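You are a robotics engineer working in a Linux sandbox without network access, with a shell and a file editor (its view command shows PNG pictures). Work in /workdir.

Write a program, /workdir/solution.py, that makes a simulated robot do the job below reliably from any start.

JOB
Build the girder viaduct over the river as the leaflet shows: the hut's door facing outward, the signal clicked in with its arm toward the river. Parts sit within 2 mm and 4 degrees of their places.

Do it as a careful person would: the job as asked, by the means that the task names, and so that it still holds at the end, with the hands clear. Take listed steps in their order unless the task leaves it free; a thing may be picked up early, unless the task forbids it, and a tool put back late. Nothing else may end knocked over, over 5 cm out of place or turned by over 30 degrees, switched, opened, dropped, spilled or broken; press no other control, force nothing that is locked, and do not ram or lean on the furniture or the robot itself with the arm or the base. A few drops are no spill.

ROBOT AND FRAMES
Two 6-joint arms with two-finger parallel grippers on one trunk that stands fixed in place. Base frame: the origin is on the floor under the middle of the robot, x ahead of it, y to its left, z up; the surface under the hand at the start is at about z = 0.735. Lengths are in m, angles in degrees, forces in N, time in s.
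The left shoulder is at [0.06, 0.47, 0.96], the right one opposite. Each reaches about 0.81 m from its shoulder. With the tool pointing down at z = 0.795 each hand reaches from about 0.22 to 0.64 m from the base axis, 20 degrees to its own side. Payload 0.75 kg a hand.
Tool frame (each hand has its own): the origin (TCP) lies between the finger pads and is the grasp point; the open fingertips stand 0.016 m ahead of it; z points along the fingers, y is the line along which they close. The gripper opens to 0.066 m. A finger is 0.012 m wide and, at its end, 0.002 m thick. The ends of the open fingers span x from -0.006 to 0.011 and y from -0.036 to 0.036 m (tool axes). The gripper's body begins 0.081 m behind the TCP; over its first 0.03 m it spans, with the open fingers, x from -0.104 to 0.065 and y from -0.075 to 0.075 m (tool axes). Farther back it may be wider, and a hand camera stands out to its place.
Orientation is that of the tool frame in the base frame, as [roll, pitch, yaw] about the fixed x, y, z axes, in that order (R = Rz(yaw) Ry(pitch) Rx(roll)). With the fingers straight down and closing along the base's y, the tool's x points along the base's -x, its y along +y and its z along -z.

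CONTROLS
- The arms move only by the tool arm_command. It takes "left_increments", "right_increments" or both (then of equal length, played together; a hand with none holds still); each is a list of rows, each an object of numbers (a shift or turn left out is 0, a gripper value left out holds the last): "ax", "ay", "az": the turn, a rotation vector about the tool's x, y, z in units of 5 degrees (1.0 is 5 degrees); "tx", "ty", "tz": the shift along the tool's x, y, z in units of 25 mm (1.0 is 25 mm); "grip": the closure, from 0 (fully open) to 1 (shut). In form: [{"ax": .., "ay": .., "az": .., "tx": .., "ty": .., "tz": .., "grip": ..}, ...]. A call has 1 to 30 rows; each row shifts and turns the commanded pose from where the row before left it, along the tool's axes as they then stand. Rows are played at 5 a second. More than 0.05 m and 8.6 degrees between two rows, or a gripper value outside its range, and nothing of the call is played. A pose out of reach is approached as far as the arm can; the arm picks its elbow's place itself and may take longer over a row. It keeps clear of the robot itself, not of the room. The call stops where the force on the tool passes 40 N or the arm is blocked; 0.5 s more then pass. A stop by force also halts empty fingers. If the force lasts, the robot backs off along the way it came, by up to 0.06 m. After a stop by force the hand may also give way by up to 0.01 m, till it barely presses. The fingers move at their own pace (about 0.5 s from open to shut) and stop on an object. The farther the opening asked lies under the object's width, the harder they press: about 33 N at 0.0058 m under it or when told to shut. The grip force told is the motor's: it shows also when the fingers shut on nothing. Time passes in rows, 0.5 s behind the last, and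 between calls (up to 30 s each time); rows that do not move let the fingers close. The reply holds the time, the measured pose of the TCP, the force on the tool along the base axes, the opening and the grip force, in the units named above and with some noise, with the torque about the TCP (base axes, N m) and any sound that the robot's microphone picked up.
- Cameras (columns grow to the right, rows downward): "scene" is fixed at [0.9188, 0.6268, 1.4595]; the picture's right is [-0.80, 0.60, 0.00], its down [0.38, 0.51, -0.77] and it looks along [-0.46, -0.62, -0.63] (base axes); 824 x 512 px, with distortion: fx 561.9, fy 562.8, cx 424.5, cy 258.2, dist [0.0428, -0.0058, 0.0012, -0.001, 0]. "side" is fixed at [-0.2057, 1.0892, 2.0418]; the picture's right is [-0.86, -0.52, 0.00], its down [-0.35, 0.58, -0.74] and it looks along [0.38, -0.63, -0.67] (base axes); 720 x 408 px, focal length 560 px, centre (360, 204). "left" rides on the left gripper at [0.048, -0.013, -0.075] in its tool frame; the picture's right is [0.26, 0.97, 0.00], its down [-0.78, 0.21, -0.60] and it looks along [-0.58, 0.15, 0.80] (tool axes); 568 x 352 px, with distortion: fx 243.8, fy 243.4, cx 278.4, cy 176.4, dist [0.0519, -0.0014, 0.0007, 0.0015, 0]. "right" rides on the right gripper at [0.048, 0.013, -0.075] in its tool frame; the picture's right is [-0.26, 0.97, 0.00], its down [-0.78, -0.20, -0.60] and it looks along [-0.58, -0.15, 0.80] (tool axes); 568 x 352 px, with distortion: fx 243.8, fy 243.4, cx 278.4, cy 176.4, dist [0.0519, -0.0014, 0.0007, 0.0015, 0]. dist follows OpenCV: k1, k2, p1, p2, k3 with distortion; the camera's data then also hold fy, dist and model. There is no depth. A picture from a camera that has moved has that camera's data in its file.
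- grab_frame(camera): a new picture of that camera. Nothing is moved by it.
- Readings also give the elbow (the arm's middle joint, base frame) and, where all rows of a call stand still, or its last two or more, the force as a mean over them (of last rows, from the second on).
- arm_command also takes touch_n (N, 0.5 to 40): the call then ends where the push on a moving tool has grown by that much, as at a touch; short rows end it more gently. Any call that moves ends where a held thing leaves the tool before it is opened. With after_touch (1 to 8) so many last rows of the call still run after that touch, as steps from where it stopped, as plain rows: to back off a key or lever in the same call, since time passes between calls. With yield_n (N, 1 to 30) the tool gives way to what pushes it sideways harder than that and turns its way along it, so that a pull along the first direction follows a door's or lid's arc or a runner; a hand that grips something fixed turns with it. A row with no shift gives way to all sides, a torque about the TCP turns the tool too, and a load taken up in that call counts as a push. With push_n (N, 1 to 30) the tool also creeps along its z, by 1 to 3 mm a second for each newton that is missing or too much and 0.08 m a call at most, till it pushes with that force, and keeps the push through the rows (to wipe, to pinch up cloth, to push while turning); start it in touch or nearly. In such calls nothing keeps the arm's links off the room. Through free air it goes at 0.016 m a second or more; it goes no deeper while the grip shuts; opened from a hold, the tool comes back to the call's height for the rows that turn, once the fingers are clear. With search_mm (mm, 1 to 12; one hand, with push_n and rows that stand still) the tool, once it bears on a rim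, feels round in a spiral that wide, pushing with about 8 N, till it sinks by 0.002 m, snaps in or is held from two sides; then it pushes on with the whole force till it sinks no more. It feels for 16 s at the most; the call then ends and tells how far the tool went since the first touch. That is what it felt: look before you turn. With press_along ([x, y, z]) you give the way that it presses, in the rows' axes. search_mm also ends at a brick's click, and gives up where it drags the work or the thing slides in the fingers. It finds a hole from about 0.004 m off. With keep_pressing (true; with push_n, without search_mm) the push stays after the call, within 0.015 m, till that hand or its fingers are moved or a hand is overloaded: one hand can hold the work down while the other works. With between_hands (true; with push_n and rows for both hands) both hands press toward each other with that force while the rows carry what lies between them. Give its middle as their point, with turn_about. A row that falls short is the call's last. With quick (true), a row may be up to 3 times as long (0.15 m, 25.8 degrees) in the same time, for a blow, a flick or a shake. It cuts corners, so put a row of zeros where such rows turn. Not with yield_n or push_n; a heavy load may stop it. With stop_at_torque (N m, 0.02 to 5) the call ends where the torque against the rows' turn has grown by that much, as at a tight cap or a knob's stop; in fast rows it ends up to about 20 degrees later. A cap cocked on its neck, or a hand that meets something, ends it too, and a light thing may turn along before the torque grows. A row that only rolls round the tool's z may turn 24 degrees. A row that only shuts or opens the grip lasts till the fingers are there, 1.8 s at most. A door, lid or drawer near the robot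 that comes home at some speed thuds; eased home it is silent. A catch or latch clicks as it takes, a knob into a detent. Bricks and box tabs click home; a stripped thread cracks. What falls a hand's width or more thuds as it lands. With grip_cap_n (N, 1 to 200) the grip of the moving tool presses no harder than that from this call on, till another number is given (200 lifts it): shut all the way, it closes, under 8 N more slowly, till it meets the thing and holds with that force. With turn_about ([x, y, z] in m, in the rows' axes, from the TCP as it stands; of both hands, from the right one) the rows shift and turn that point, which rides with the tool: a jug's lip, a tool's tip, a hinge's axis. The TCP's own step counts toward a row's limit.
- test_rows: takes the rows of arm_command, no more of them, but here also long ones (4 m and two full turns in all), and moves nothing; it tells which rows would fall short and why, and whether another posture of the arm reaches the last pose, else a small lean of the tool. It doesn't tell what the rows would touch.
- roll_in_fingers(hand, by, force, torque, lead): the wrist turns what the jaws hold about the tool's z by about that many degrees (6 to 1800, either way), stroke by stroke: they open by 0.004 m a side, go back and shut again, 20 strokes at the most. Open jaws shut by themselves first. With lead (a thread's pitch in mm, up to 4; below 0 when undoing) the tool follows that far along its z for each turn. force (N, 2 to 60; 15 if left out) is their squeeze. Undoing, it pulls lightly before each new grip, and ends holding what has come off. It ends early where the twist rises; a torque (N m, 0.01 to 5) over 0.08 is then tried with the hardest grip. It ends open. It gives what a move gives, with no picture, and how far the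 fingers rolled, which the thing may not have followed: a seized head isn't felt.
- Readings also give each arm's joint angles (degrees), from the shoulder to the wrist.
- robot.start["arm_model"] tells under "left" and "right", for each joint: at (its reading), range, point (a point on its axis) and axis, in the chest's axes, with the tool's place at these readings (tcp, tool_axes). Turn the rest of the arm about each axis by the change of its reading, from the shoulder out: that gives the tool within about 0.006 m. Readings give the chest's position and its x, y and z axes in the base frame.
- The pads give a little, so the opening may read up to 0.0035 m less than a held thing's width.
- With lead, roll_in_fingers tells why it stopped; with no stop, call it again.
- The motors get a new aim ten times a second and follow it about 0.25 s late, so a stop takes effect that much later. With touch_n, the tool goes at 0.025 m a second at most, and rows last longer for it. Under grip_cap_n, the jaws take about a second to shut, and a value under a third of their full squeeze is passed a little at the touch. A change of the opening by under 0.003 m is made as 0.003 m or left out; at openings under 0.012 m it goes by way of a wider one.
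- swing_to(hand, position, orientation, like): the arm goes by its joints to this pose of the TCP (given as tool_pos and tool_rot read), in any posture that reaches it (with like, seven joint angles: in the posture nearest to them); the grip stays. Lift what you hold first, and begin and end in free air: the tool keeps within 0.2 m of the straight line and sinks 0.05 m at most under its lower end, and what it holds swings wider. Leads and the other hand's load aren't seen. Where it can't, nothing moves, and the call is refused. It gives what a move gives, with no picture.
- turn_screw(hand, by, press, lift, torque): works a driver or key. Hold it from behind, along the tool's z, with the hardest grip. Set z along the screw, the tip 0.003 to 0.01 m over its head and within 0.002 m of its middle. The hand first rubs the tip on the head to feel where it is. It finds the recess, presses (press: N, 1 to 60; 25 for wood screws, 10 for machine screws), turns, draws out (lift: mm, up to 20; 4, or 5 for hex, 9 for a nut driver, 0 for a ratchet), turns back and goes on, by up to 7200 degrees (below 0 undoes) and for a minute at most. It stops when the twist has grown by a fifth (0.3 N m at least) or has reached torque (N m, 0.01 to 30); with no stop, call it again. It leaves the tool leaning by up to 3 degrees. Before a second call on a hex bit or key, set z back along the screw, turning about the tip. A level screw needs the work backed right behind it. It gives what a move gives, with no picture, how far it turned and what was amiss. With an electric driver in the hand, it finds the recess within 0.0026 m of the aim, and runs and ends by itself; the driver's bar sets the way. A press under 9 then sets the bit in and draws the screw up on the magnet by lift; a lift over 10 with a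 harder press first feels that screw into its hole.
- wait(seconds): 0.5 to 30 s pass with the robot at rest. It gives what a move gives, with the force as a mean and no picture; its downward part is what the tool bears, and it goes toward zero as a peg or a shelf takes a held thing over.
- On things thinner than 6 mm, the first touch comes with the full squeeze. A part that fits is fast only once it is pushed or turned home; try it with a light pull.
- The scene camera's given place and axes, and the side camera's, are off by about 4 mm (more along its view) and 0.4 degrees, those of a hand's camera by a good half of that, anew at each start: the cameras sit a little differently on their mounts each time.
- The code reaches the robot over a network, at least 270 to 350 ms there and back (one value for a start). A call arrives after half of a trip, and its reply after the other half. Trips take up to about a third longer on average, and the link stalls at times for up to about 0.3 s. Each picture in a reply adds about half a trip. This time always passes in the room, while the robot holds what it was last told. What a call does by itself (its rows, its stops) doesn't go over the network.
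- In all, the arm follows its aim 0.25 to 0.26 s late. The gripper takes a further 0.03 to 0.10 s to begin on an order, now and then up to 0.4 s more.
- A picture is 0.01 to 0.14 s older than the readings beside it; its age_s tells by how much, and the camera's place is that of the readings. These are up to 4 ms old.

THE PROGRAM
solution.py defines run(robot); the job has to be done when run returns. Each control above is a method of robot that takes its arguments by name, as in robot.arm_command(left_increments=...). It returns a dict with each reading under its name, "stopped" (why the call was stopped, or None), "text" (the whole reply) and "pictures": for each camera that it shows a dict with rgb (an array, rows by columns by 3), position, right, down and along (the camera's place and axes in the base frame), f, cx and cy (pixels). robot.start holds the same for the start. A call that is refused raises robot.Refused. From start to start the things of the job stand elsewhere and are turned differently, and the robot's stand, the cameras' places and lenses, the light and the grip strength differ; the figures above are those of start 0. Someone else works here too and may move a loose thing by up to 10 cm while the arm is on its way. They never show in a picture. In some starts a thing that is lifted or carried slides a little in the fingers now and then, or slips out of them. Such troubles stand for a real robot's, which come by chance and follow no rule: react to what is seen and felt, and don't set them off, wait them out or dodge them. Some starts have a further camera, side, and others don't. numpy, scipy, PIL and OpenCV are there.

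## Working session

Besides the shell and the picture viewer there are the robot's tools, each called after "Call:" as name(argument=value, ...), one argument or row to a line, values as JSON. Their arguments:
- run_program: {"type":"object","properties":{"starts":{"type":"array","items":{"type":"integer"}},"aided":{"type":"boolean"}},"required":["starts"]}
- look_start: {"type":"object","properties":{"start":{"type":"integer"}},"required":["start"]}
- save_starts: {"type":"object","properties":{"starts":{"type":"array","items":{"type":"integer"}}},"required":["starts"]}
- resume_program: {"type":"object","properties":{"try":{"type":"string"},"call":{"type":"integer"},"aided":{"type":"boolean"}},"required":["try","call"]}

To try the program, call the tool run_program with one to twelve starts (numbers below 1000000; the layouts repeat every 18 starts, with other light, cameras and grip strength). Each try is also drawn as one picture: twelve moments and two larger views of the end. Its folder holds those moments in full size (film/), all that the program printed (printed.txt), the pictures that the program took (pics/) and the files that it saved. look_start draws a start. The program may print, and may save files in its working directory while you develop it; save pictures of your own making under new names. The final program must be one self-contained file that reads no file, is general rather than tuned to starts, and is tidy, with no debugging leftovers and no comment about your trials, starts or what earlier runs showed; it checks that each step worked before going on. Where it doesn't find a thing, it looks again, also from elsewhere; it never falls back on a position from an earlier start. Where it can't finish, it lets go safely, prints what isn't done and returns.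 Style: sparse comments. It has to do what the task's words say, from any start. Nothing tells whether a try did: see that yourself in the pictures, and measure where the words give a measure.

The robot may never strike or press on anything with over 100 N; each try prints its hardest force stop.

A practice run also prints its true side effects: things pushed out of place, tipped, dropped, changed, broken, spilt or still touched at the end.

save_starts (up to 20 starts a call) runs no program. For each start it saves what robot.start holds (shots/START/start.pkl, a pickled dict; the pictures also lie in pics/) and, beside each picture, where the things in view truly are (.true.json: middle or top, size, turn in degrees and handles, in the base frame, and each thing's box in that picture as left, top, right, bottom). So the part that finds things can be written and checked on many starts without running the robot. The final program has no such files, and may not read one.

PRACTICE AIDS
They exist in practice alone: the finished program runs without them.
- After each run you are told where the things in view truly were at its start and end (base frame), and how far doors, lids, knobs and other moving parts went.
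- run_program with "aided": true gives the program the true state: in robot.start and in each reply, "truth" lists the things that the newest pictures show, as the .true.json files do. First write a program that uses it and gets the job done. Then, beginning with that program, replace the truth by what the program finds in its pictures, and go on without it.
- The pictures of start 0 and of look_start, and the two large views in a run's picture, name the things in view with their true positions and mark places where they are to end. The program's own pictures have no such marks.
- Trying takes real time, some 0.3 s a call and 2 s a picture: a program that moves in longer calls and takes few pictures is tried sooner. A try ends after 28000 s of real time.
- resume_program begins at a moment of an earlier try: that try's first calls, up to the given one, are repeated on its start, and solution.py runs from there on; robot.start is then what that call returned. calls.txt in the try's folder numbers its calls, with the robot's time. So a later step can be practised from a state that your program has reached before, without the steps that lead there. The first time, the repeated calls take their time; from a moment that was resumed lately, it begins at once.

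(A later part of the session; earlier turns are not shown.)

Call:
run_program(
  starts=[0,1,2,4,5,6,7,9,11,12],
)

```text
start 0: the program ran to its end; ended at 827 s after 357 calls; force stops 0; side effects: via end0 is still touched; picture: runs/022_start0/film.png
truly, at the start (base frame, m): tall pier middle [0.505, 0.389, 0.748], turned -85.0 degrees; low pier middle [0.608, 0.317, 0.772], turned 1.0 degrees; abutment middle [0.635, -0.29, 0.78], turned 90.0 degrees; abutment middle [0.572, -0.402, 0.78], turned 165.0 degrees; long girder middle [0.445, -0.05, 0.757], turned -90.0 degrees; short girder middle [0.402, 0.051, 0.757], turned -76.0 degrees; short girder middle [0.419, -0.155, 0.757], turned -84.0 degrees; long girder middle [0.493, -0.05, 0.757], turned -90.0 degrees; short girder middle [0.502, 0.238, 0.757], turned 71.0 degrees; short girder middle [0.721, -0.335, 0.757], turned -67.0 degrees; long track deck middle [0.442, 0.243, 0.75], turned -90.0 degrees; short track deck middle [0.472, -0.328, 0.75], turned -90.0 degrees; short track deck middle [0.444, -0.412, 0.75], turned -179.0 degrees; brick hut middle [0.726, 0.212, 0.765], turned -17.0 degrees; semaphore signal middle [0.54, 0.198, 0.798], turned -90.0 degrees; river scene middle [0.605, -0.05, 0.766], turned -90.0 degrees
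truly, at the end (base frame, m): tall pier middle [0.604, 0.012, 0.784], turned 90.0 degrees; low pier middle [0.604, -0.112, 0.792], turned -90.0 degrees; abutment middle [0.601, -0.209, 0.832], turned -91.0 degrees; abutment middle [0.604, 0.108, 0.81], turned 90.0 degrees; long girder middle [0.445, -0.05, 0.757], turned -90.0 degrees; short girder middle [0.402, 0.051, 0.757], turned -76.0 degrees; short girder middle [0.419, -0.155, 0.757], turned -84.0 degrees; long girder middle [0.493, -0.05, 0.757], turned -90.0 degrees; short girder middle [0.502, 0.238, 0.757], turned 71.0 degrees; short girder middle [0.721, -0.335, 0.757], turned -67.0 degrees; long track deck middle [0.442, 0.243, 0.75], turned -90.0 degrees; short track deck middle [0.472, -0.328, 0.75], turned -90.0 degrees; short track deck middle [0.444, -0.412, 0.75], turned -179.0 degrees; brick hut middle [0.726, 0.212, 0.765], turned -18.0 degrees; semaphore signal middle [0.54, 0.197, 0.798], turned -90.0 degrees; river scene middle [0.604, -0.05, 0.766], turned -90.0 degrees

  File "solution.py", line 2349, in build
    self.advance(self.open_steps()[0])
    ~~~~~~~~~~~~^^^^^^^^^^^^^^^^^^^^^^
  File "solution.py", line 2314, in advance
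    self.carry_on(plan, lambda last: self.seat(last, step))
    ~~~~~~~~~~~~~^^^^^^^^^^^^^^^^^^^^^^^^^^^^^^^^^^^^^^^^^^
  File "solution.py", line 2283, in carry_on
    finish(plan)
    ~~~~~~^^^^^^
  File "solution.py", line 2314, in <lambda>
    self.carry_on(plan, lambda last: self.seat(last, step))
                                     ~~~~~~~~~^^^^^^^^^^^^
  File "solution.py", line 2065, in seat
    if self.peck(arm, body, shifted(place, self.bedding(step) + vary), n == 0):
       ~~~~~~~~~^^^^^^^^^^^^^^^^^^^^^^^^^^^^^^^^^^^^^^^^^^^^^^^^^^^^^^^^^^^^^^
  File "solution.py", line 2003, in peck
    self.watch(arm, 0.5, 2.5)
    ~~~~~~~~~~^^^^^^^^^^^^^^^
  File "solution.py", line 1888, in watch
    if not (self.check(arm, body, mm, deg) or self.post(arm) and self.check(arm, body, 2, 5)):
            ~~~~~~~~~~^^^^^^^^^^^^^^^^^^^^
  File "solution.py", line 1873, in check
    view = self.look(hand, body)
  File "solution.py", line 1258, in look
    view.camera, view.share = camera, self.world.observe(view, camera, focus)
                                      ~~~~~~~~~~~~~~~~~~^^^^^^^^^^^^^^^^^^^^^
  File "solution.py", line 987, in observe
    b.misses = b.misses + 1 if b.support < 0.33 else 0
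                               ^^^^^^^^^^^^^^^^
TypeError: '<' not supported between instances of 'NoneType' and 'float'

start 1: the program ran to its end; ended at 1962 s after 876 calls; force stops 1, the hardest at 46 N; side effects: none; picture: runs/022_start1/film.png
truly, at the start (base frame, m): tall pier middle [0.574, 0.295, 0.78], turned -69.0 degrees; low pier middle [0.386, 0.418, 0.748], turned -87.0 degrees; abutment middle [0.535, -0.24, 0.78], turned 90.0 degrees; abutment middle [0.406, -0.392, 0.778], turned -146.0 degrees; long girder middle [0.345, 0.0, 0.757], turned -90.0 degrees; short girder middle [0.345, 0.14, 0.757], turned -90.0 degrees; short girder middle [0.309, -0.134, 0.757], turned -76.0 degrees; long girder middle [0.393, 0.0, 0.757], turned -90.0 degrees; short girder middle [0.393, 0.14, 0.757], turned -90.0 degrees; short girder middle [0.629, -0.254, 0.757], turned -29.0 degrees; long track deck middle [0.355, 0.28, 0.75], turned -90.0 degrees; short track deck middle [0.339, -0.366, 0.75], turned 92.0 degrees; short track deck middle [0.459, -0.245, 0.75], turned 101.0 degrees; brick hut middle [0.488, 0.223, 0.765], turned -18.0 degrees; semaphore signal middle [0.44, 0.248, 0.798], turned -90.0 degrees; river scene middle [0.505, 0.0, 0.766], turned -90.0 degrees
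truly, at the end (base frame, m): tall pier middle [0.505, 0.062, 0.784], turned -90.0 degrees; low pier middle [0.504, -0.062, 0.792], turned 90.0 degrees; abutment middle [0.504, -0.159, 0.81], turned -90.0 degrees; abutment middle [0.505, 0.158, 0.81], turned 90.0 degrees; long girder middle [0.491, 0.0, 0.827], turned -90.0 degrees; short girder middle [0.519, 0.107, 0.827], turned 90.0 degrees; short girder middle [0.49, -0.108, 0.827], turned -90.0 degrees; long girder middle [0.519, 0.0, 0.827], turned -90.0 degrees; short girder middle [0.491, 0.107, 0.827], turned 90.0 degrees; short girder middle [0.518, -0.108, 0.827], turned 90.0 degrees; long track deck middle [0.504, -0.001, 0.84], turned -90.0 degrees; short track deck middle [0.504, 0.107, 0.84], turned -90.0 degrees; short track deck middle [0.505, -0.108, 0.84], turned 90.0 degrees; brick hut middle [0.458, 0.158, 0.795], turned -90.0 degrees; semaphore signal middle [0.457, -0.151, 0.828], turned -90.0 degrees; green club t-shirt middle [0.433, -0.53, 0.765], its own corners (two of the hem, then the upper outer ends) [[0.356, -0.509, 0.737], [0.422, -0.559, 0.74], [0.421, -0.616, 0.736], [0.378, -0.441, 0.736]], the middle of its top edge [0.532, -0.555, 0.744], 18% lying open
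Trying again: the right arm stopped: stopped in row 3 (right hand): the force on the tool passed its limit at 46 N (the readings are from after the stop); the commanded pose is now the measured one
Trying again: the abutment is not where it was
Trying again: the long girder has turned in the fingers
Trying again: the long girder has turned in the fingers
The viaduct is built.

start 2: the program ran to its end; ended at 1867 s after 835 calls; force stops 0; side effects: none; picture: runs/022_start2/film.png
truly, at the start (base frame, m): tall pier middle [0.621, 0.412, 0.78], turned 108.0 degrees; low pier middle [0.674, 0.322, 0.772], turned 39.0 degrees; abutment middle [0.485, -0.172, 0.78], turned 89.0 degrees; abutment middle [0.618, -0.315, 0.78], turned 34.0 degrees; long girder middle [0.395, 0.05, 0.757], turned -90.0 degrees; short girder middle [0.472, 0.163, 0.757], turned -88.0 degrees; short girder middle [0.395, -0.09, 0.757], turned -90.0 degrees; long girder middle [0.351, 0.068, 0.757], turned 81.0 degrees; short girder middle [0.398, 0.357, 0.757], turned 11.0 degrees; short girder middle [0.443, -0.09, 0.757], turned -90.0 degrees; long track deck middle [0.48, 0.42, 0.75], turned -177.0 degrees; short track deck middle [0.4, -0.225, 0.75], turned -90.0 degrees; short track deck middle [0.518, -0.299, 0.75], turned -67.0 degrees; brick hut middle [0.369, 0.234, 0.765], turned 173.0 degrees; semaphore signal middle [0.49, 0.298, 0.798], turned -90.0 degrees; river scene middle [0.555, 0.05, 0.766], turned -90.0 degrees
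truly, at the end (base frame, m): tall pier middle [0.555, 0.112, 0.784], turned 90.0 degrees; low pier middle [0.555, -0.012, 0.792], turned 90.0 degrees; abutment middle [0.555, 0.208, 0.81], turned 90.0 degrees; abutment middle [0.554, -0.109, 0.81], turned -90.0 degrees; long girder middle [0.541, 0.05, 0.827], turned -90.0 degrees; short girder middle [0.541, 0.157, 0.827], turned 90.0 degrees; short girder middle [0.54, -0.058, 0.827], turned -90.0 degrees; long girder middle [0.569, 0.05, 0.827], turned 90.0 degrees; short girder middle [0.569, 0.157, 0.827], turned -90.0 degrees; short girder middle [0.568, -0.058, 0.827], turned -90.0 degrees; long track deck middle [0.555, 0.05, 0.84], turned -90.0 degrees; short track deck middle [0.555, 0.157, 0.84], turned 90.0 degrees; short track deck middle [0.554, -0.058, 0.84], turned 89.0 degrees; brick hut middle [0.508, 0.208, 0.795], turned -90.0 degrees; semaphore signal middle [0.507, -0.101, 0.828], turned -90.0 degrees; green club t-shirt middle [0.484, -0.48, 0.765], its own corners (two of the hem, then the upper outer ends) [[0.406, -0.459, 0.737], [0.472, -0.509, 0.74], [0.471, -0.566, 0.736], [0.428, -0.391, 0.736]], the middle of its top edge [0.582, -0.505, 0.744], 18% lying open
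The viaduct is built.

start 4: the program ran to its end; ended at 1853 s after 859 calls; force stops 0; side effects: none; picture: runs/022_start4/film.png
truly, at the start (base frame, m): tall pier middle [0.383, 0.276, 0.78], turned 172.0 degrees; low pier middle [0.45, 0.343, 0.772], turned 87.0 degrees; abutment middle [0.535, -0.19, 0.78], turned 90.0 degrees; abutment middle [0.613, -0.326, 0.78], turned -30.0 degrees; long girder middle [0.345, 0.05, 0.757], turned -90.0 degrees; short girder middle [0.345, 0.19, 0.757], turned -90.0 degrees; short girder middle [0.373, -0.096, 0.757], turned -86.0 degrees; long girder middle [0.422, 0.113, 0.757], turned 92.0 degrees; short girder middle [0.307, 0.162, 0.757], turned -110.0 degrees; short girder middle [0.419, -0.083, 0.757], turned -84.0 degrees; long track deck middle [0.467, 0.422, 0.75], turned -171.0 degrees; short track deck middle [0.539, -0.31, 0.75], turned 103.0 degrees; short track deck middle [0.435, -0.225, 0.75], turned -90.0 degrees; brick hut middle [0.572, 0.425, 0.765], turned -78.0 degrees; semaphore signal middle [0.44, 0.298, 0.798], turned -90.0 degrees; river scene middle [0.505, 0.05, 0.766], turned -90.0 degrees
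truly, at the end (base frame, m): tall pier middle [0.505, 0.112, 0.784], turned 90.0 degrees; low pier middle [0.504, -0.012, 0.792], turned -90.0 degrees; abutment middle [0.504, -0.108, 0.81], turned -90.0 degrees; abutment middle [0.504, 0.208, 0.81], turned 90.0 degrees; long girder middle [0.49, 0.05, 0.827], turned -90.0 degrees; short girder middle [0.518, 0.157, 0.827], turned 90.0 degrees; short girder middle [0.518, -0.057, 0.827], turned -90.0 degrees; long girder middle [0.518, 0.05, 0.827], turned 90.0 degrees; short girder middle [0.49, 0.157, 0.827], turned -90.0 degrees; short girder middle [0.49, -0.057, 0.827], turned 90.0 degrees; long track deck middle [0.505, 0.05, 0.84], turned -90.0 degrees; short track deck middle [0.504, 0.157, 0.84], turned -91.0 degrees; short track deck middle [0.504, -0.056, 0.84], turned -90.0 degrees; brick hut middle [0.457, 0.208, 0.795], turned -90.0 degrees; semaphore signal middle [0.457, -0.101, 0.828], turned -90.0 degrees; green club t-shirt middle [0.434, -0.48, 0.765], its own corners (two of the hem, then the upper outer ends) [[0.356, -0.459, 0.737], [0.422, -0.509, 0.74], [0.421, -0.566, 0.736], [0.378, -0.391, 0.736]], the middle of its top edge [0.532, -0.505, 0.744], 18% lying open
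The viaduct is built.

start 5: the program ran to its end; ended at 1527 s after 693 calls; force stops 0; side effects: none; picture: runs/022_start5/film.png
truly, at the start (base frame, m): tall pier middle [0.568, 0.375, 0.78], turned -89.0 degrees; low pier middle [0.56, 0.429, 0.772], turned -79.0 degrees; abutment middle [0.535, -0.19, 0.78], turned 90.0 degrees; abutment middle [0.357, -0.321, 0.78], turned -40.0 degrees; long girder middle [0.307, 0.245, 0.757], turned 89.0 degrees; short girder middle [0.481, 0.376, 0.757], turned -95.0 degrees; short girder middle [0.305, -0.106, 0.757], turned 85.0 degrees; long girder middle [0.393, 0.05, 0.757], turned -90.0 degrees; short girder middle [0.526, 0.3, 0.757], turned 87.0 degrees; short girder middle [0.419, -0.026, 0.757], turned 87.0 degrees; long track deck middle [0.351, 0.419, 0.75], turned 107.0 degrees; short track deck middle [0.387, -0.203, 0.75], turned 5.0 degrees; short track deck middle [0.579, -0.327, 0.75], turned -9.0 degrees; brick hut middle [0.599, 0.318, 0.765], turned -137.0 degrees; semaphore signal middle [0.44, 0.298, 0.798], turned -90.0 degrees; river scene middle [0.505, 0.05, 0.766], turned -90.0 degrees
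truly, at the end (base frame, m): tall pier middle [0.505, 0.112, 0.784], turned 90.0 degrees; low pier middle [0.504, -0.012, 0.792], turned 90.0 degrees; abutment middle [0.505, 0.208, 0.81], turned 90.0 degrees; abutment middle [0.504, -0.108, 0.81], turned -90.0 degrees; long girder middle [0.518, 0.05, 0.827], turned -90.0 degrees; short girder middle [0.519, 0.156, 0.827], turned -90.0 degrees; short girder middle [0.518, -0.057, 0.827], turned -90.0 degrees; long girder middle [0.49, 0.05, 0.827], turned -90.0 degrees; short girder middle [0.491, 0.156, 0.827], turned 90.0 degrees; short girder middle [0.49, -0.057, 0.827], turned 90.0 degrees; long track deck middle [0.505, 0.049, 0.84], turned 90.0 degrees; short track deck middle [0.504, -0.057, 0.84], turned 90.0 degrees; short track deck middle [0.506, 0.156, 0.84], turned 90.0 degrees; brick hut middle [0.458, 0.208, 0.795], turned -91.0 degrees; semaphore signal middle [0.457, -0.101, 0.828], turned -90.0 degrees; green club t-shirt middle [0.434, -0.48, 0.765], its own corners (two of the hem, then the upper outer ends) [[0.356, -0.459, 0.737], [0.422, -0.509, 0.74], [0.421, -0.566, 0.736], [0.378, -0.391, 0.736]], the middle of its top edge [0.532, -0.505, 0.744], 18% lying open
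The viaduct is built.

start 6: the program ran to its end; ended at 2588 s after 1180 calls; force stops 1, the hardest at 40 N; side effects: via deck0 is still touched; picture: runs/022_start6/film.png
truly, at the start (base frame, m): tall pier middle [0.504, 0.418, 0.78], turned 147.0 degrees; low pier middle [0.523, 0.516, 0.748], turned 101.0 degrees; abutment middle [0.554, -0.137, 0.78], turned -45.0 degrees; abutment middle [0.539, -0.295, 0.777], turned -165.0 degrees; long girder middle [0.345, 0.1, 0.757], turned -90.0 degrees; short girder middle [0.311, 0.238, 0.757], turned -107.0 degrees; short girder middle [0.345, -0.04, 0.757], turned -90.0 degrees; long girder middle [0.393, 0.1, 0.757], turned -90.0 degrees; short girder middle [0.392, 0.335, 0.757], turned -93.0 degrees; short girder middle [0.393, -0.04, 0.757], turned -90.0 degrees; long track deck middle [0.375, 0.473, 0.75], turned -79.0 degrees; short track deck middle [0.328, -0.16, 0.75], turned -124.0 degrees; short track deck middle [0.435, -0.175, 0.75], turned -90.0 degrees; brick hut middle [0.448, 0.457, 0.765], turned 92.0 degrees; semaphore signal middle [0.44, 0.348, 0.798], turned -90.0 degrees; river scene middle [0.505, 0.1, 0.766], turned -90.0 degrees
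truly, at the end (base frame, m): tall pier middle [0.504, 0.162, 0.784], turned 90.0 degrees; low pier middle [0.505, 0.038, 0.792], turned -90.0 degrees; abutment middle [0.505, -0.058, 0.81], turned -90.0 degrees; abutment middle [0.504, 0.259, 0.81], turned 90.0 degrees; long girder middle [0.49, 0.1, 0.827], turned -90.0 degrees; short girder middle [0.518, 0.207, 0.827], turned 90.0 degrees; short girder middle [0.491, -0.006, 0.827], turned -90.0 degrees; long girder middle [0.518, 0.1, 0.827], turned 90.0 degrees; short girder middle [0.49, 0.207, 0.827], turned 90.0 degrees; short girder middle [0.518, -0.006, 0.827], turned -90.0 degrees; long track deck middle [0.504, 0.1, 0.84], turned -90.0 degrees; short track deck middle [0.51, 0.205, 0.865], turned -90.0 degrees; short track deck middle [0.435, -0.175, 0.75], turned -90.0 degrees; brick hut middle [0.448, 0.457, 0.765], turned 92.0 degrees; semaphore signal middle [0.439, 0.348, 0.798], turned -87.0 degrees; river scene middle [0.505, 0.1, 0.766], turned -90.0 degrees
Trying again: the abutment is not where it was
Trying again: the left arm stopped: stopped in row 1 (left hand): the force on the tool passed its limit at 40 N (the readings are from after the stop); the commanded pose is now the measured one
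Trying again: the long girder has moved
Trying again: the long girder is not where it was
Trying again: the short deck has moved
Trying again: the short deck has moved
Trying again: the short deck has moved
lf.open_steps()[0])
    ~~~~~~~~~~~~^^^^^^^^^^^^^^^^^^^^^^
  File "solution.py", line 2314, in advance
    self.carry_on(plan, lambda last: self.seat(last, step))
    ~~~~~~~~~~~~~^^^^^^^^^^^^^^^^^^^^^^^^^^^^^^^^^^^^^^^^^^
  File "solution.py", line 2283, in carry_on
    finish(plan)
    ~~~~~~^^^^^^
  File "solution.py", line 2314, in <lambda>
    self.carry_on(plan, lambda last: self.seat(last, step))
                                     ~~~~~~~~~^^^^^^^^^^^^
  File "solution.py", line 2065, in seat
    if self.peck(arm, body, shifted(place, self.bedding(step) + vary), n == 0):
       ~~~~~~~~~^^^^^^^^^^^^^^^^^^^^^^^^^^^^^^^^^^^^^^^^^^^^^^^^^^^^^^^^^^^^^^
  File "solution.py", line 2010, in peck
    lower(height, side * ((height - 7) / (wall + 6)) ** 1.5)
    ~~~~~^^^^^^^^^^^^^^^^^^^^^^^^^^^^^^^^^^^^^^^^^^^^^^^^^^^
  File "solution.py", line 1994, in lower
    self.inch(arm, target, body.local[:3, 3])
    ~~~~~~~~~^^^^^^^^^^^^^^^^^^^^^^^^^^^^^^^^
  File "solution.py", line 1863, in inch
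    self.command(arm, np.array([inverse(shifted(A, move * t)) for t in shares]))
    ~~~~~~~~~~~~^^^^^^^^^^^^^^^^^^^^^^^^^^^^^^^^^^^^^^^^^^^^^^^^^^^^^^^^^^^^^^^^
  File "solution.py", line 1151, in command
    reply = self.robot.arm_command(**{arm.hand + "_increments": rows})
  File "solution.py", line 2415, in call
    if time.time() - T0[0] > LIMIT[0]: raise SystemError("dev time limit")
                                       ^^^^^^^^^^^^^^^^^^^^^^^^^^^^^^^^^^^
SystemError: dev time limit

start 7: the program ran to its end; ended at 2342 s after 1175 calls; force stops 0; side effects: none; picture: runs/022_start7/film.png
truly, at the start (base frame, m): tall pier middle [0.591, 0.372, 0.78], turned 89.0 degrees; low pier middle [0.499, 0.374, 0.772], turned -51.0 degrees; abutment middle [0.535, -0.24, 0.78], turned 90.0 degrees; abutment middle [0.613, -0.44, 0.754], turned 102.0 degrees; long girder middle [0.345, 0.0, 0.757], turned -90.0 degrees; short girder middle [0.345, 0.14, 0.757], turned -90.0 degrees; short girder middle [0.308, -0.127, 0.757], turned -107.0 degrees; long girder middle [0.305, 0.09, 0.757], turned -76.0 degrees; short girder middle [0.393, 0.14, 0.757], turned -90.0 degrees; short girder middle [0.43, -0.225, 0.757], turned 32.0 degrees; long track deck middle [0.332, 0.311, 0.75], turned 107.0 degrees; short track deck middle [0.327, -0.345, 0.75], turned 112.0 degrees; short track deck middle [0.436, -0.355, 0.75], turned -144.0 degrees; brick hut middle [0.438, 0.353, 0.765], turned 79.0 degrees; semaphore signal middle [0.44, 0.248, 0.798], turned -90.0 degrees; river scene middle [0.505, 0.0, 0.766], turned -90.0 degrees
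truly, at the end (base frame, m): tall pier middle [0.505, 0.062, 0.784], turned 90.0 degrees; low pier middle [0.505, -0.063, 0.792], turned 90.0 degrees; abutment middle [0.505, -0.159, 0.81], turned -90.0 degrees; abutment middle [0.505, 0.158, 0.81], turned 90.0 degrees; long girder middle [0.491, -0.001, 0.827], turned -90.0 degrees; short girder middle [0.519, 0.107, 0.827], turned 90.0 degrees; short girder middle [0.491, -0.108, 0.827], turned 90.0 degrees; long girder middle [0.519, -0.001, 0.827], turned -90.0 degrees; short girder middle [0.491, 0.107, 0.827], turned 90.0 degrees; short girder middle [0.519, -0.108, 0.827], turned 90.0 degrees; long track deck middle [0.505, -0.001, 0.84], turned 90.0 degrees; short track deck middle [0.505, 0.107, 0.84], turned -90.0 degrees; short track deck middle [0.506, -0.108, 0.84], turned 90.0 degrees; brick hut middle [0.458, 0.158, 0.795], turned -91.0 degrees; semaphore signal middle [0.458, -0.151, 0.828], turned -90.0 degrees; green club t-shirt middle [0.433, -0.53, 0.765], its own corners (two of the hem, then the upper outer ends) [[0.356, -0.509, 0.737], [0.422, -0.559, 0.74], [0.421, -0.616, 0.736], [0.378, -0.441, 0.736]], the middle of its top edge [0.532, -0.555, 0.744], 18% lying open
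Trying again: the long deck slipped out of the left hand
Trying again: the signal does not go in
Trying again: the signal does not go in
The viaduct is built.

start 9: the program ran to its end; ended at 2670 s after 1368 calls; force stops 0; side effects: none; picture: runs/022_start9/film.png
truly, at the start (base frame, m): tall pier middle [0.67, 0.353, 0.78], turned -46.0 degrees; low pier middle [0.599, 0.28, 0.772], turned 5.0 degrees; abutment middle [0.585, -0.24, 0.78], turned 90.0 degrees; abutment middle [0.662, -0.314, 0.78], turned 25.0 degrees; long girder middle [0.418, 0.12, 0.757], turned 88.0 degrees; short girder middle [0.395, 0.14, 0.757], turned -90.0 degrees; short girder middle [0.367, -0.216, 0.757], turned -86.0 degrees; long girder middle [0.36, 0.092, 0.757], turned 82.0 degrees; short girder middle [0.523, 0.357, 0.757], turned -19.0 degrees; short girder middle [0.443, -0.14, 0.757], turned -90.0 degrees; long track deck middle [0.405, 0.28, 0.75], turned -90.0 degrees; short track deck middle [0.41, -0.313, 0.75], turned 16.0 degrees; short track deck middle [0.538, -0.327, 0.75], turned -160.0 degrees; brick hut middle [0.395, 0.378, 0.765], turned 108.0 degrees; semaphore signal middle [0.49, 0.248, 0.798], turned -90.0 degrees; river scene middle [0.555, 0.0, 0.766], turned -90.0 degrees
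truly, at the end (base frame, m): tall pier middle [0.554, 0.061, 0.784], turned -90.0 degrees; low pier middle [0.554, -0.063, 0.792], turned -90.0 degrees; abutment middle [0.555, 0.158, 0.81], turned 90.0 degrees; abutment middle [0.554, -0.159, 0.81], turned -90.0 degrees; long girder middle [0.54, -0.001, 0.827], turned 90.0 degrees; short girder middle [0.54, 0.105, 0.827], turned 90.0 degrees; short girder middle [0.568, -0.108, 0.827], turned 90.0 degrees; long girder middle [0.568, -0.001, 0.827], turned 90.0 degrees; short girder middle [0.568, 0.105, 0.827], turned 90.0 degrees; short girder middle [0.54, -0.108, 0.827], turned 90.0 degrees; long track deck middle [0.555, -0.001, 0.84], turned 90.0 degrees; short track deck middle [0.554, 0.105, 0.84], turned -90.0 degrees; short track deck middle [0.554, -0.108, 0.84], turned 90.0 degrees; brick hut middle [0.508, 0.157, 0.795], turned -90.0 degrees; semaphore signal middle [0.507, -0.151, 0.828], turned -90.0 degrees; river scene middle [0.555, -0.001, 0.766], turned -90.0 degrees
Trying again: the long girder does not go in
Trying again: the tall pier under the short girder has been disturbed
Traceback (most recent call last):
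  File "solution.py", line 2438, in run
    try: inner(Proxy(robot))
         ~~~~~^^^^^^^^^^^^^^
  File "solution.py", line 2373, in run
    builder.build()
    ~~~~~~~~~~~~~^^
  File "solution.py", line 2345, in build
    self.inspect()
    ~~~~~~~~~~~~^^
  File "solution.py", line 2334, in inspect
    self.survey(np.array([body.pose[:3, 3] for body in world.parts]), 4)
    ~~~~~~~~~~~^^^^^^^^^^^^^^^^^^^^^^^^^^^^^^^^^^^^^^^^^^^^^^^^^^^^^^^^^
  File "solution.py", line 2165, in survey
    self.travel(arm, todo.pop(k), terrain, grip=14)
    ~~~~~~~~~~~^^^^^^^^^^^^^^^^^^^^^^^^^^^^^^^^^^^^
  File "solution.py", line 1242, in travel
    self.follow(arm, joined(way), grip)
    ~~~~~~~~~~~^^^^^^^^^^^^^^^^^^^^^^^^
  File "solution.py", line 1177, in follow
    self.command(arm, self.aims_for(arm, postures), grip)
    ~~~~~~~~~~~~^^^^^^^^^^^^^^^^^^^^^^^^^^^^^^^^^^^^^^^^^
  File "solution.py", line 1151, in command
    reply = self.robot.arm_command(**{arm.hand + "_increments": rows})
  File "solution.py", line 2415, in call
    if time.time() - T0[0] > LIMIT[0]: raise SystemError("dev time limit")
                                       ^^^^^^^^^^^^^^^^^^^^^^^^^^^^^^^^^^^
SystemError: dev time limit

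start 11: the program ran to its end; ended at 2398 s after 1205 calls; force stops 0; side effects: via deck0 is still touched; picture: runs/022_start11/film.png
truly, at the start (base frame, m): tall pier middle [0.535, 0.461, 0.78], turned 166.0 degrees; low pier middle [0.676, 0.528, 0.772], turned 149.0 degrees; abutment middle [0.717, -0.166, 0.78], turned 14.0 degrees; abutment middle [0.634, -0.093, 0.78], turned 97.0 degrees; long girder middle [0.445, 0.15, 0.757], turned -90.0 degrees; short girder middle [0.445, 0.29, 0.757], turned -90.0 degrees; short girder middle [0.41, 0.047, 0.757], turned -108.0 degrees; long girder middle [0.493, 0.15, 0.757], turned -90.0 degrees; short girder middle [0.41, 0.511, 0.757], turned -96.0 degrees; short girder middle [0.508, -0.048, 0.757], turned 73.0 degrees; long track deck middle [0.455, 0.43, 0.75], turned -90.0 degrees; short track deck middle [0.45, -0.125, 0.75], turned -90.0 degrees; short track deck middle [0.529, -0.212, 0.75], turned -84.0 degrees; brick hut middle [0.518, 0.573, 0.751], turned -80.0 degrees; semaphore signal middle [0.54, 0.398, 0.798], turned -90.0 degrees; river scene middle [0.605, 0.15, 0.766], turned -90.0 degrees
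truly, at the end (base frame, m): tall pier middle [0.605, 0.212, 0.784], turned 90.0 degrees; low pier middle [0.604, 0.088, 0.792], turned 90.0 degrees; abutment middle [0.604, -0.008, 0.81], turned -90.0 degrees; abutment middle [0.605, 0.308, 0.81], turned 90.0 degrees; long girder middle [0.591, 0.15, 0.827], turned -90.0 degrees; short girder middle [0.591, 0.257, 0.827], turned -90.0 degrees; short girder middle [0.619, 0.043, 0.827], turned -90.0 degrees; long girder middle [0.619, 0.15, 0.827], turned -90.0 degrees; short girder middle [0.619, 0.258, 0.827], turned -90.0 degrees; short girder middle [0.59, 0.043, 0.827], turned 90.0 degrees; long track deck middle [0.604, 0.15, 0.84], turned -90.0 degrees; short track deck middle [0.612, 0.254, 0.866], turned -90.0 degrees; short track deck middle [0.529, -0.212, 0.75], turned -84.0 degrees; brick hut middle [0.518, 0.573, 0.751], turned -80.0 degrees; semaphore signal middle [0.54, 0.398, 0.798], turned -90.0 degrees; river scene middle [0.605, 0.15, 0.766], turned -90.0 degrees
Trying again: the abutment slipped out of the right hand
Trying again: the abutment under the short girder has been disturbed
Trying again: the abutment under the short girder has been disturbed
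Trying again: the abutment under the short girder has been disturbed
Trying again: the short girder does not go in
Trying again: the short girder does not go in
der.build()
    ~~~~~~~~~~~~~^^
  File "solution.py", line 2349, in build
    self.advance(self.open_steps()[0])
    ~~~~~~~~~~~~^^^^^^^^^^^^^^^^^^^^^^
  File "solution.py", line 2314, in advance
    self.carry_on(plan, lambda last: self.seat(last, step))
    ~~~~~~~~~~~~~^^^^^^^^^^^^^^^^^^^^^^^^^^^^^^^^^^^^^^^^^^
  File "solution.py", line 2283, in carry_on
    finish(plan)
    ~~~~~~^^^^^^
  File "solution.py", line 2314, in <lambda>
    self.carry_on(plan, lambda last: self.seat(last, step))
                                     ~~~~~~~~~^^^^^^^^^^^^
  File "solution.py", line 2065, in seat
    if self.peck(arm, body, shifted(place, self.bedding(step) + vary), n == 0):
       ~~~~~~~~~^^^^^^^^^^^^^^^^^^^^^^^^^^^^^^^^^^^^^^^^^^^^^^^^^^^^^^^^^^^^^^
  File "solution.py", line 2003, in peck
    self.watch(arm, 0.5, 2.5)
    ~~~~~~~~~~^^^^^^^^^^^^^^^
  File "solution.py", line 1888, in watch
    if not (self.check(arm, body, mm, deg) or self.post(arm) and self.check(arm, body, 2, 5)):
            ~~~~~~~~~~^^^^^^^^^^^^^^^^^^^^
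  File "solution.py", line 1873, in check
    view = self.look(hand, body)
  File "solution.py", line 1256, in look
    view = self.picture(camera)
  File "solution.py", line 1251, in picture
    reply = self.robot.grab_frame(camera=camera)
  File "solution.py", line 2415, in call
    if time.time() - T0[0] > LIMIT[0]: raise SystemError("dev time limit")
                                       ^^^^^^^^^^^^^^^^^^^^^^^^^^^^^^^^^^^
SystemError: dev time limit

start 12: the program ran to its end; ended at 2622 s after 1163 calls; force stops 0; side effects: via girder01 is still touched; picture: runs/022_start12/film.png
truly, at the start (base frame, m): tall pier middle [0.362, 0.467, 0.78], turned -170.0 degrees; low pier middle [0.365, 0.345, 0.772], turned 24.0 degrees; abutment middle [0.585, -0.14, 0.78], turned 90.0 degrees; abutment middle [0.647, -0.247, 0.78], turned -13.0 degrees; long girder middle [0.395, 0.1, 0.757], turned -90.0 degrees; short girder middle [0.438, 0.435, 0.757], turned 157.0 degrees; short girder middle [0.4, -0.116, 0.757], turned -27.0 degrees; long girder middle [0.363, 0.19, 0.757], turned -80.0 degrees; short girder middle [0.443, 0.24, 0.757], turned -90.0 degrees; short girder middle [0.368, -0.014, 0.757], turned 81.0 degrees; long track deck middle [0.58, 0.493, 0.747], turned -180.0 degrees; short track deck middle [0.384, -0.181, 0.75], turned -7.0 degrees; short track deck middle [0.423, -0.262, 0.75], turned 5.0 degrees; brick hut middle [0.671, 0.367, 0.765], turned -75.0 degrees; semaphore signal middle [0.49, 0.348, 0.798], turned -90.0 degrees; river scene middle [0.555, 0.1, 0.766], turned -90.0 degrees
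truly, at the end (base frame, m): tall pier middle [0.556, 0.162, 0.784], turned -90.0 degrees; low pier middle [0.555, 0.038, 0.792], turned -90.0 degrees; abutment middle [0.555, -0.058, 0.81], turned -90.0 degrees; abutment middle [0.556, 0.258, 0.81], turned 90.0 degrees; long girder middle [0.569, 0.1, 0.827], turned 90.0 degrees; short girder middle [0.57, 0.207, 0.827], turned -90.0 degrees; short girder middle [0.4, -0.116, 0.757], turned -27.0 degrees; long girder middle [0.542, 0.099, 0.827], turned -90.0 degrees; short girder middle [0.54, 0.207, 0.873], turned 90.0 degrees; short girder middle [0.368, -0.014, 0.757], turned 81.0 degrees; long track deck middle [0.58, 0.493, 0.747], turned -180.0 degrees; short track deck middle [0.384, -0.181, 0.75], turned -7.0 degrees; short track deck middle [0.423, -0.262, 0.75], turned 5.0 degrees; brick hut middle [0.671, 0.367, 0.765], turned -75.0 degrees; semaphore signal middle [0.49, 0.347, 0.798], turned -90.0 degrees; river scene middle [0.555, 0.1, 0.766], turned -90.0 degrees
Trying again: the tall pier does not sit right
Trying again: the tall pier under the long girder has been disturbed
Trying again: the tall pier under the long girder has been disturbed
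Trying again: the tall pier under the long girder has been disturbed
Trying again: the long girder does not go in
Trying again: the tall pier under the long girder has been disturbed
Trying again: the tall pier under the long girder has been disturbed
Traceback (most recent call last):
  File "solution.py", line 2438, in run
    try: inner(Proxy(robot))
         ~~~~~^^^^^^^^^^^^^^
  File "solution.py", line 2373, in run
    builder.build()
    ~~~~~~~~~~~~~^^
  File "solution.py", line 2349, in build
    self.advance(self.open_steps()[0])
    ~~~~~~~~~~~~^^^^^^^^^^^^^^^^^^^^^^
  File "solution.py", line 2314, in advance
    self.carry_on(plan, lambda last: self.seat(last, step))
    ~~~~~~~~~~~~~^^^^^^^^^^^^^^^^^^^^^^^^^^^^^^^^^^^^^^^^^^
  File "solution.py", line 2283, in carry_on
    finish(plan)
    ~~~~~~^^^^^^
  File "solution.py", line 2314, in <lambda>
    self.carry_on(plan, lambda last: self.seat(last, step))
                                     ~~~~~~~~~^^^^^^^^^^^^
  File "solution.py", line 2056, in seat
    self.watch(arm, 1, 3)
    ~~~~~~~~~~^^^^^^^^^^^
  File "solution.py", line 1888, in watch
    if not (self.check(arm, body, mm, deg) or self.post(arm) and self.check(arm, body, 2, 5)):
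            ~~~~~~~~~~^^^^^^^^^^^^^^^^^^^^
  File "solution.py", line 1873, in check
    view = self.look(hand, body)
  File "solution.py", line 1256, in look
    view = self.picture(camera)
  File "solution.py", line 1251, in picture
    reply = self.robot.grab_frame(camera=camera)
  File "solution.py", line 2415, in call
    if time.time() - T0[0] > LIMIT[0]: raise SystemError("dev time limit")
                                       ^^^^^^^^^^^^^^^^^^^^^^^^^^^^^^^^^^^
SystemError: dev time limit
```

```bash
cd /workdir; ls; ls src dev exp runs | head -120; wc -l src/*.py
```

```text
dev
exp
pics
runs
shots
solution.py
src
start0
dev:
a.png
b.png
ba.pkl
ba.py
build.py
cad.py
det.py
dry.py
hooks.py
inc.py
kin.py
lib.py
m0.png
m1.png
m2.png
mask.png
mini.py
mont.py
ortho.py
ov.py
pecks.py
replay.py
sfm.pkl
sfm.py
show.py
sum.sh
tape.py
tq.py

exp:
e1.py
e10.py
e2.py
e3.py
e4.py
e5.py
e6.py
e7.py
e8.py
e9.py

runs:
002_start8
003_start8
004_start8
005_start8
006_start8
007_start8
008_start8
009_start0
010_start0
010_start1
010_start11
010_start3
010_start6
010_start7
011_start0
011_start3
011_start8
012_start3
013_start3
014_start3
015_start3
016_start3
017_start3
018_start3
019_start3
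019_start4
019_start8
020_start4
021_start8
022_start0
022_start1
022_start11
022_start12
022_start2
022_start4
022_start5
022_start6
022_start7
022_start9

src:
a_math.py
b_tones.py
c_solids.py
d_parts.py
e_view.py
f_arm.py
g_world.py
h_space.py
i_rig.py
j_find.py
k_plan.py
l_skills.py
m_main.py
    91 src/a_math.py
    23 src/b_tones.py
   144 src/c_solids.py
   189 src/d_parts.py
   194 src/e_view.py
   109 src/f_arm.py
   250 src/g_world.py
    81 src/h_space.py
   233 src/i_rig.py
   298 src/j_find.py
   200 src/k_plan.py
   298 src/l_skills.py
   268 src/m_main.py
  2378 total
```

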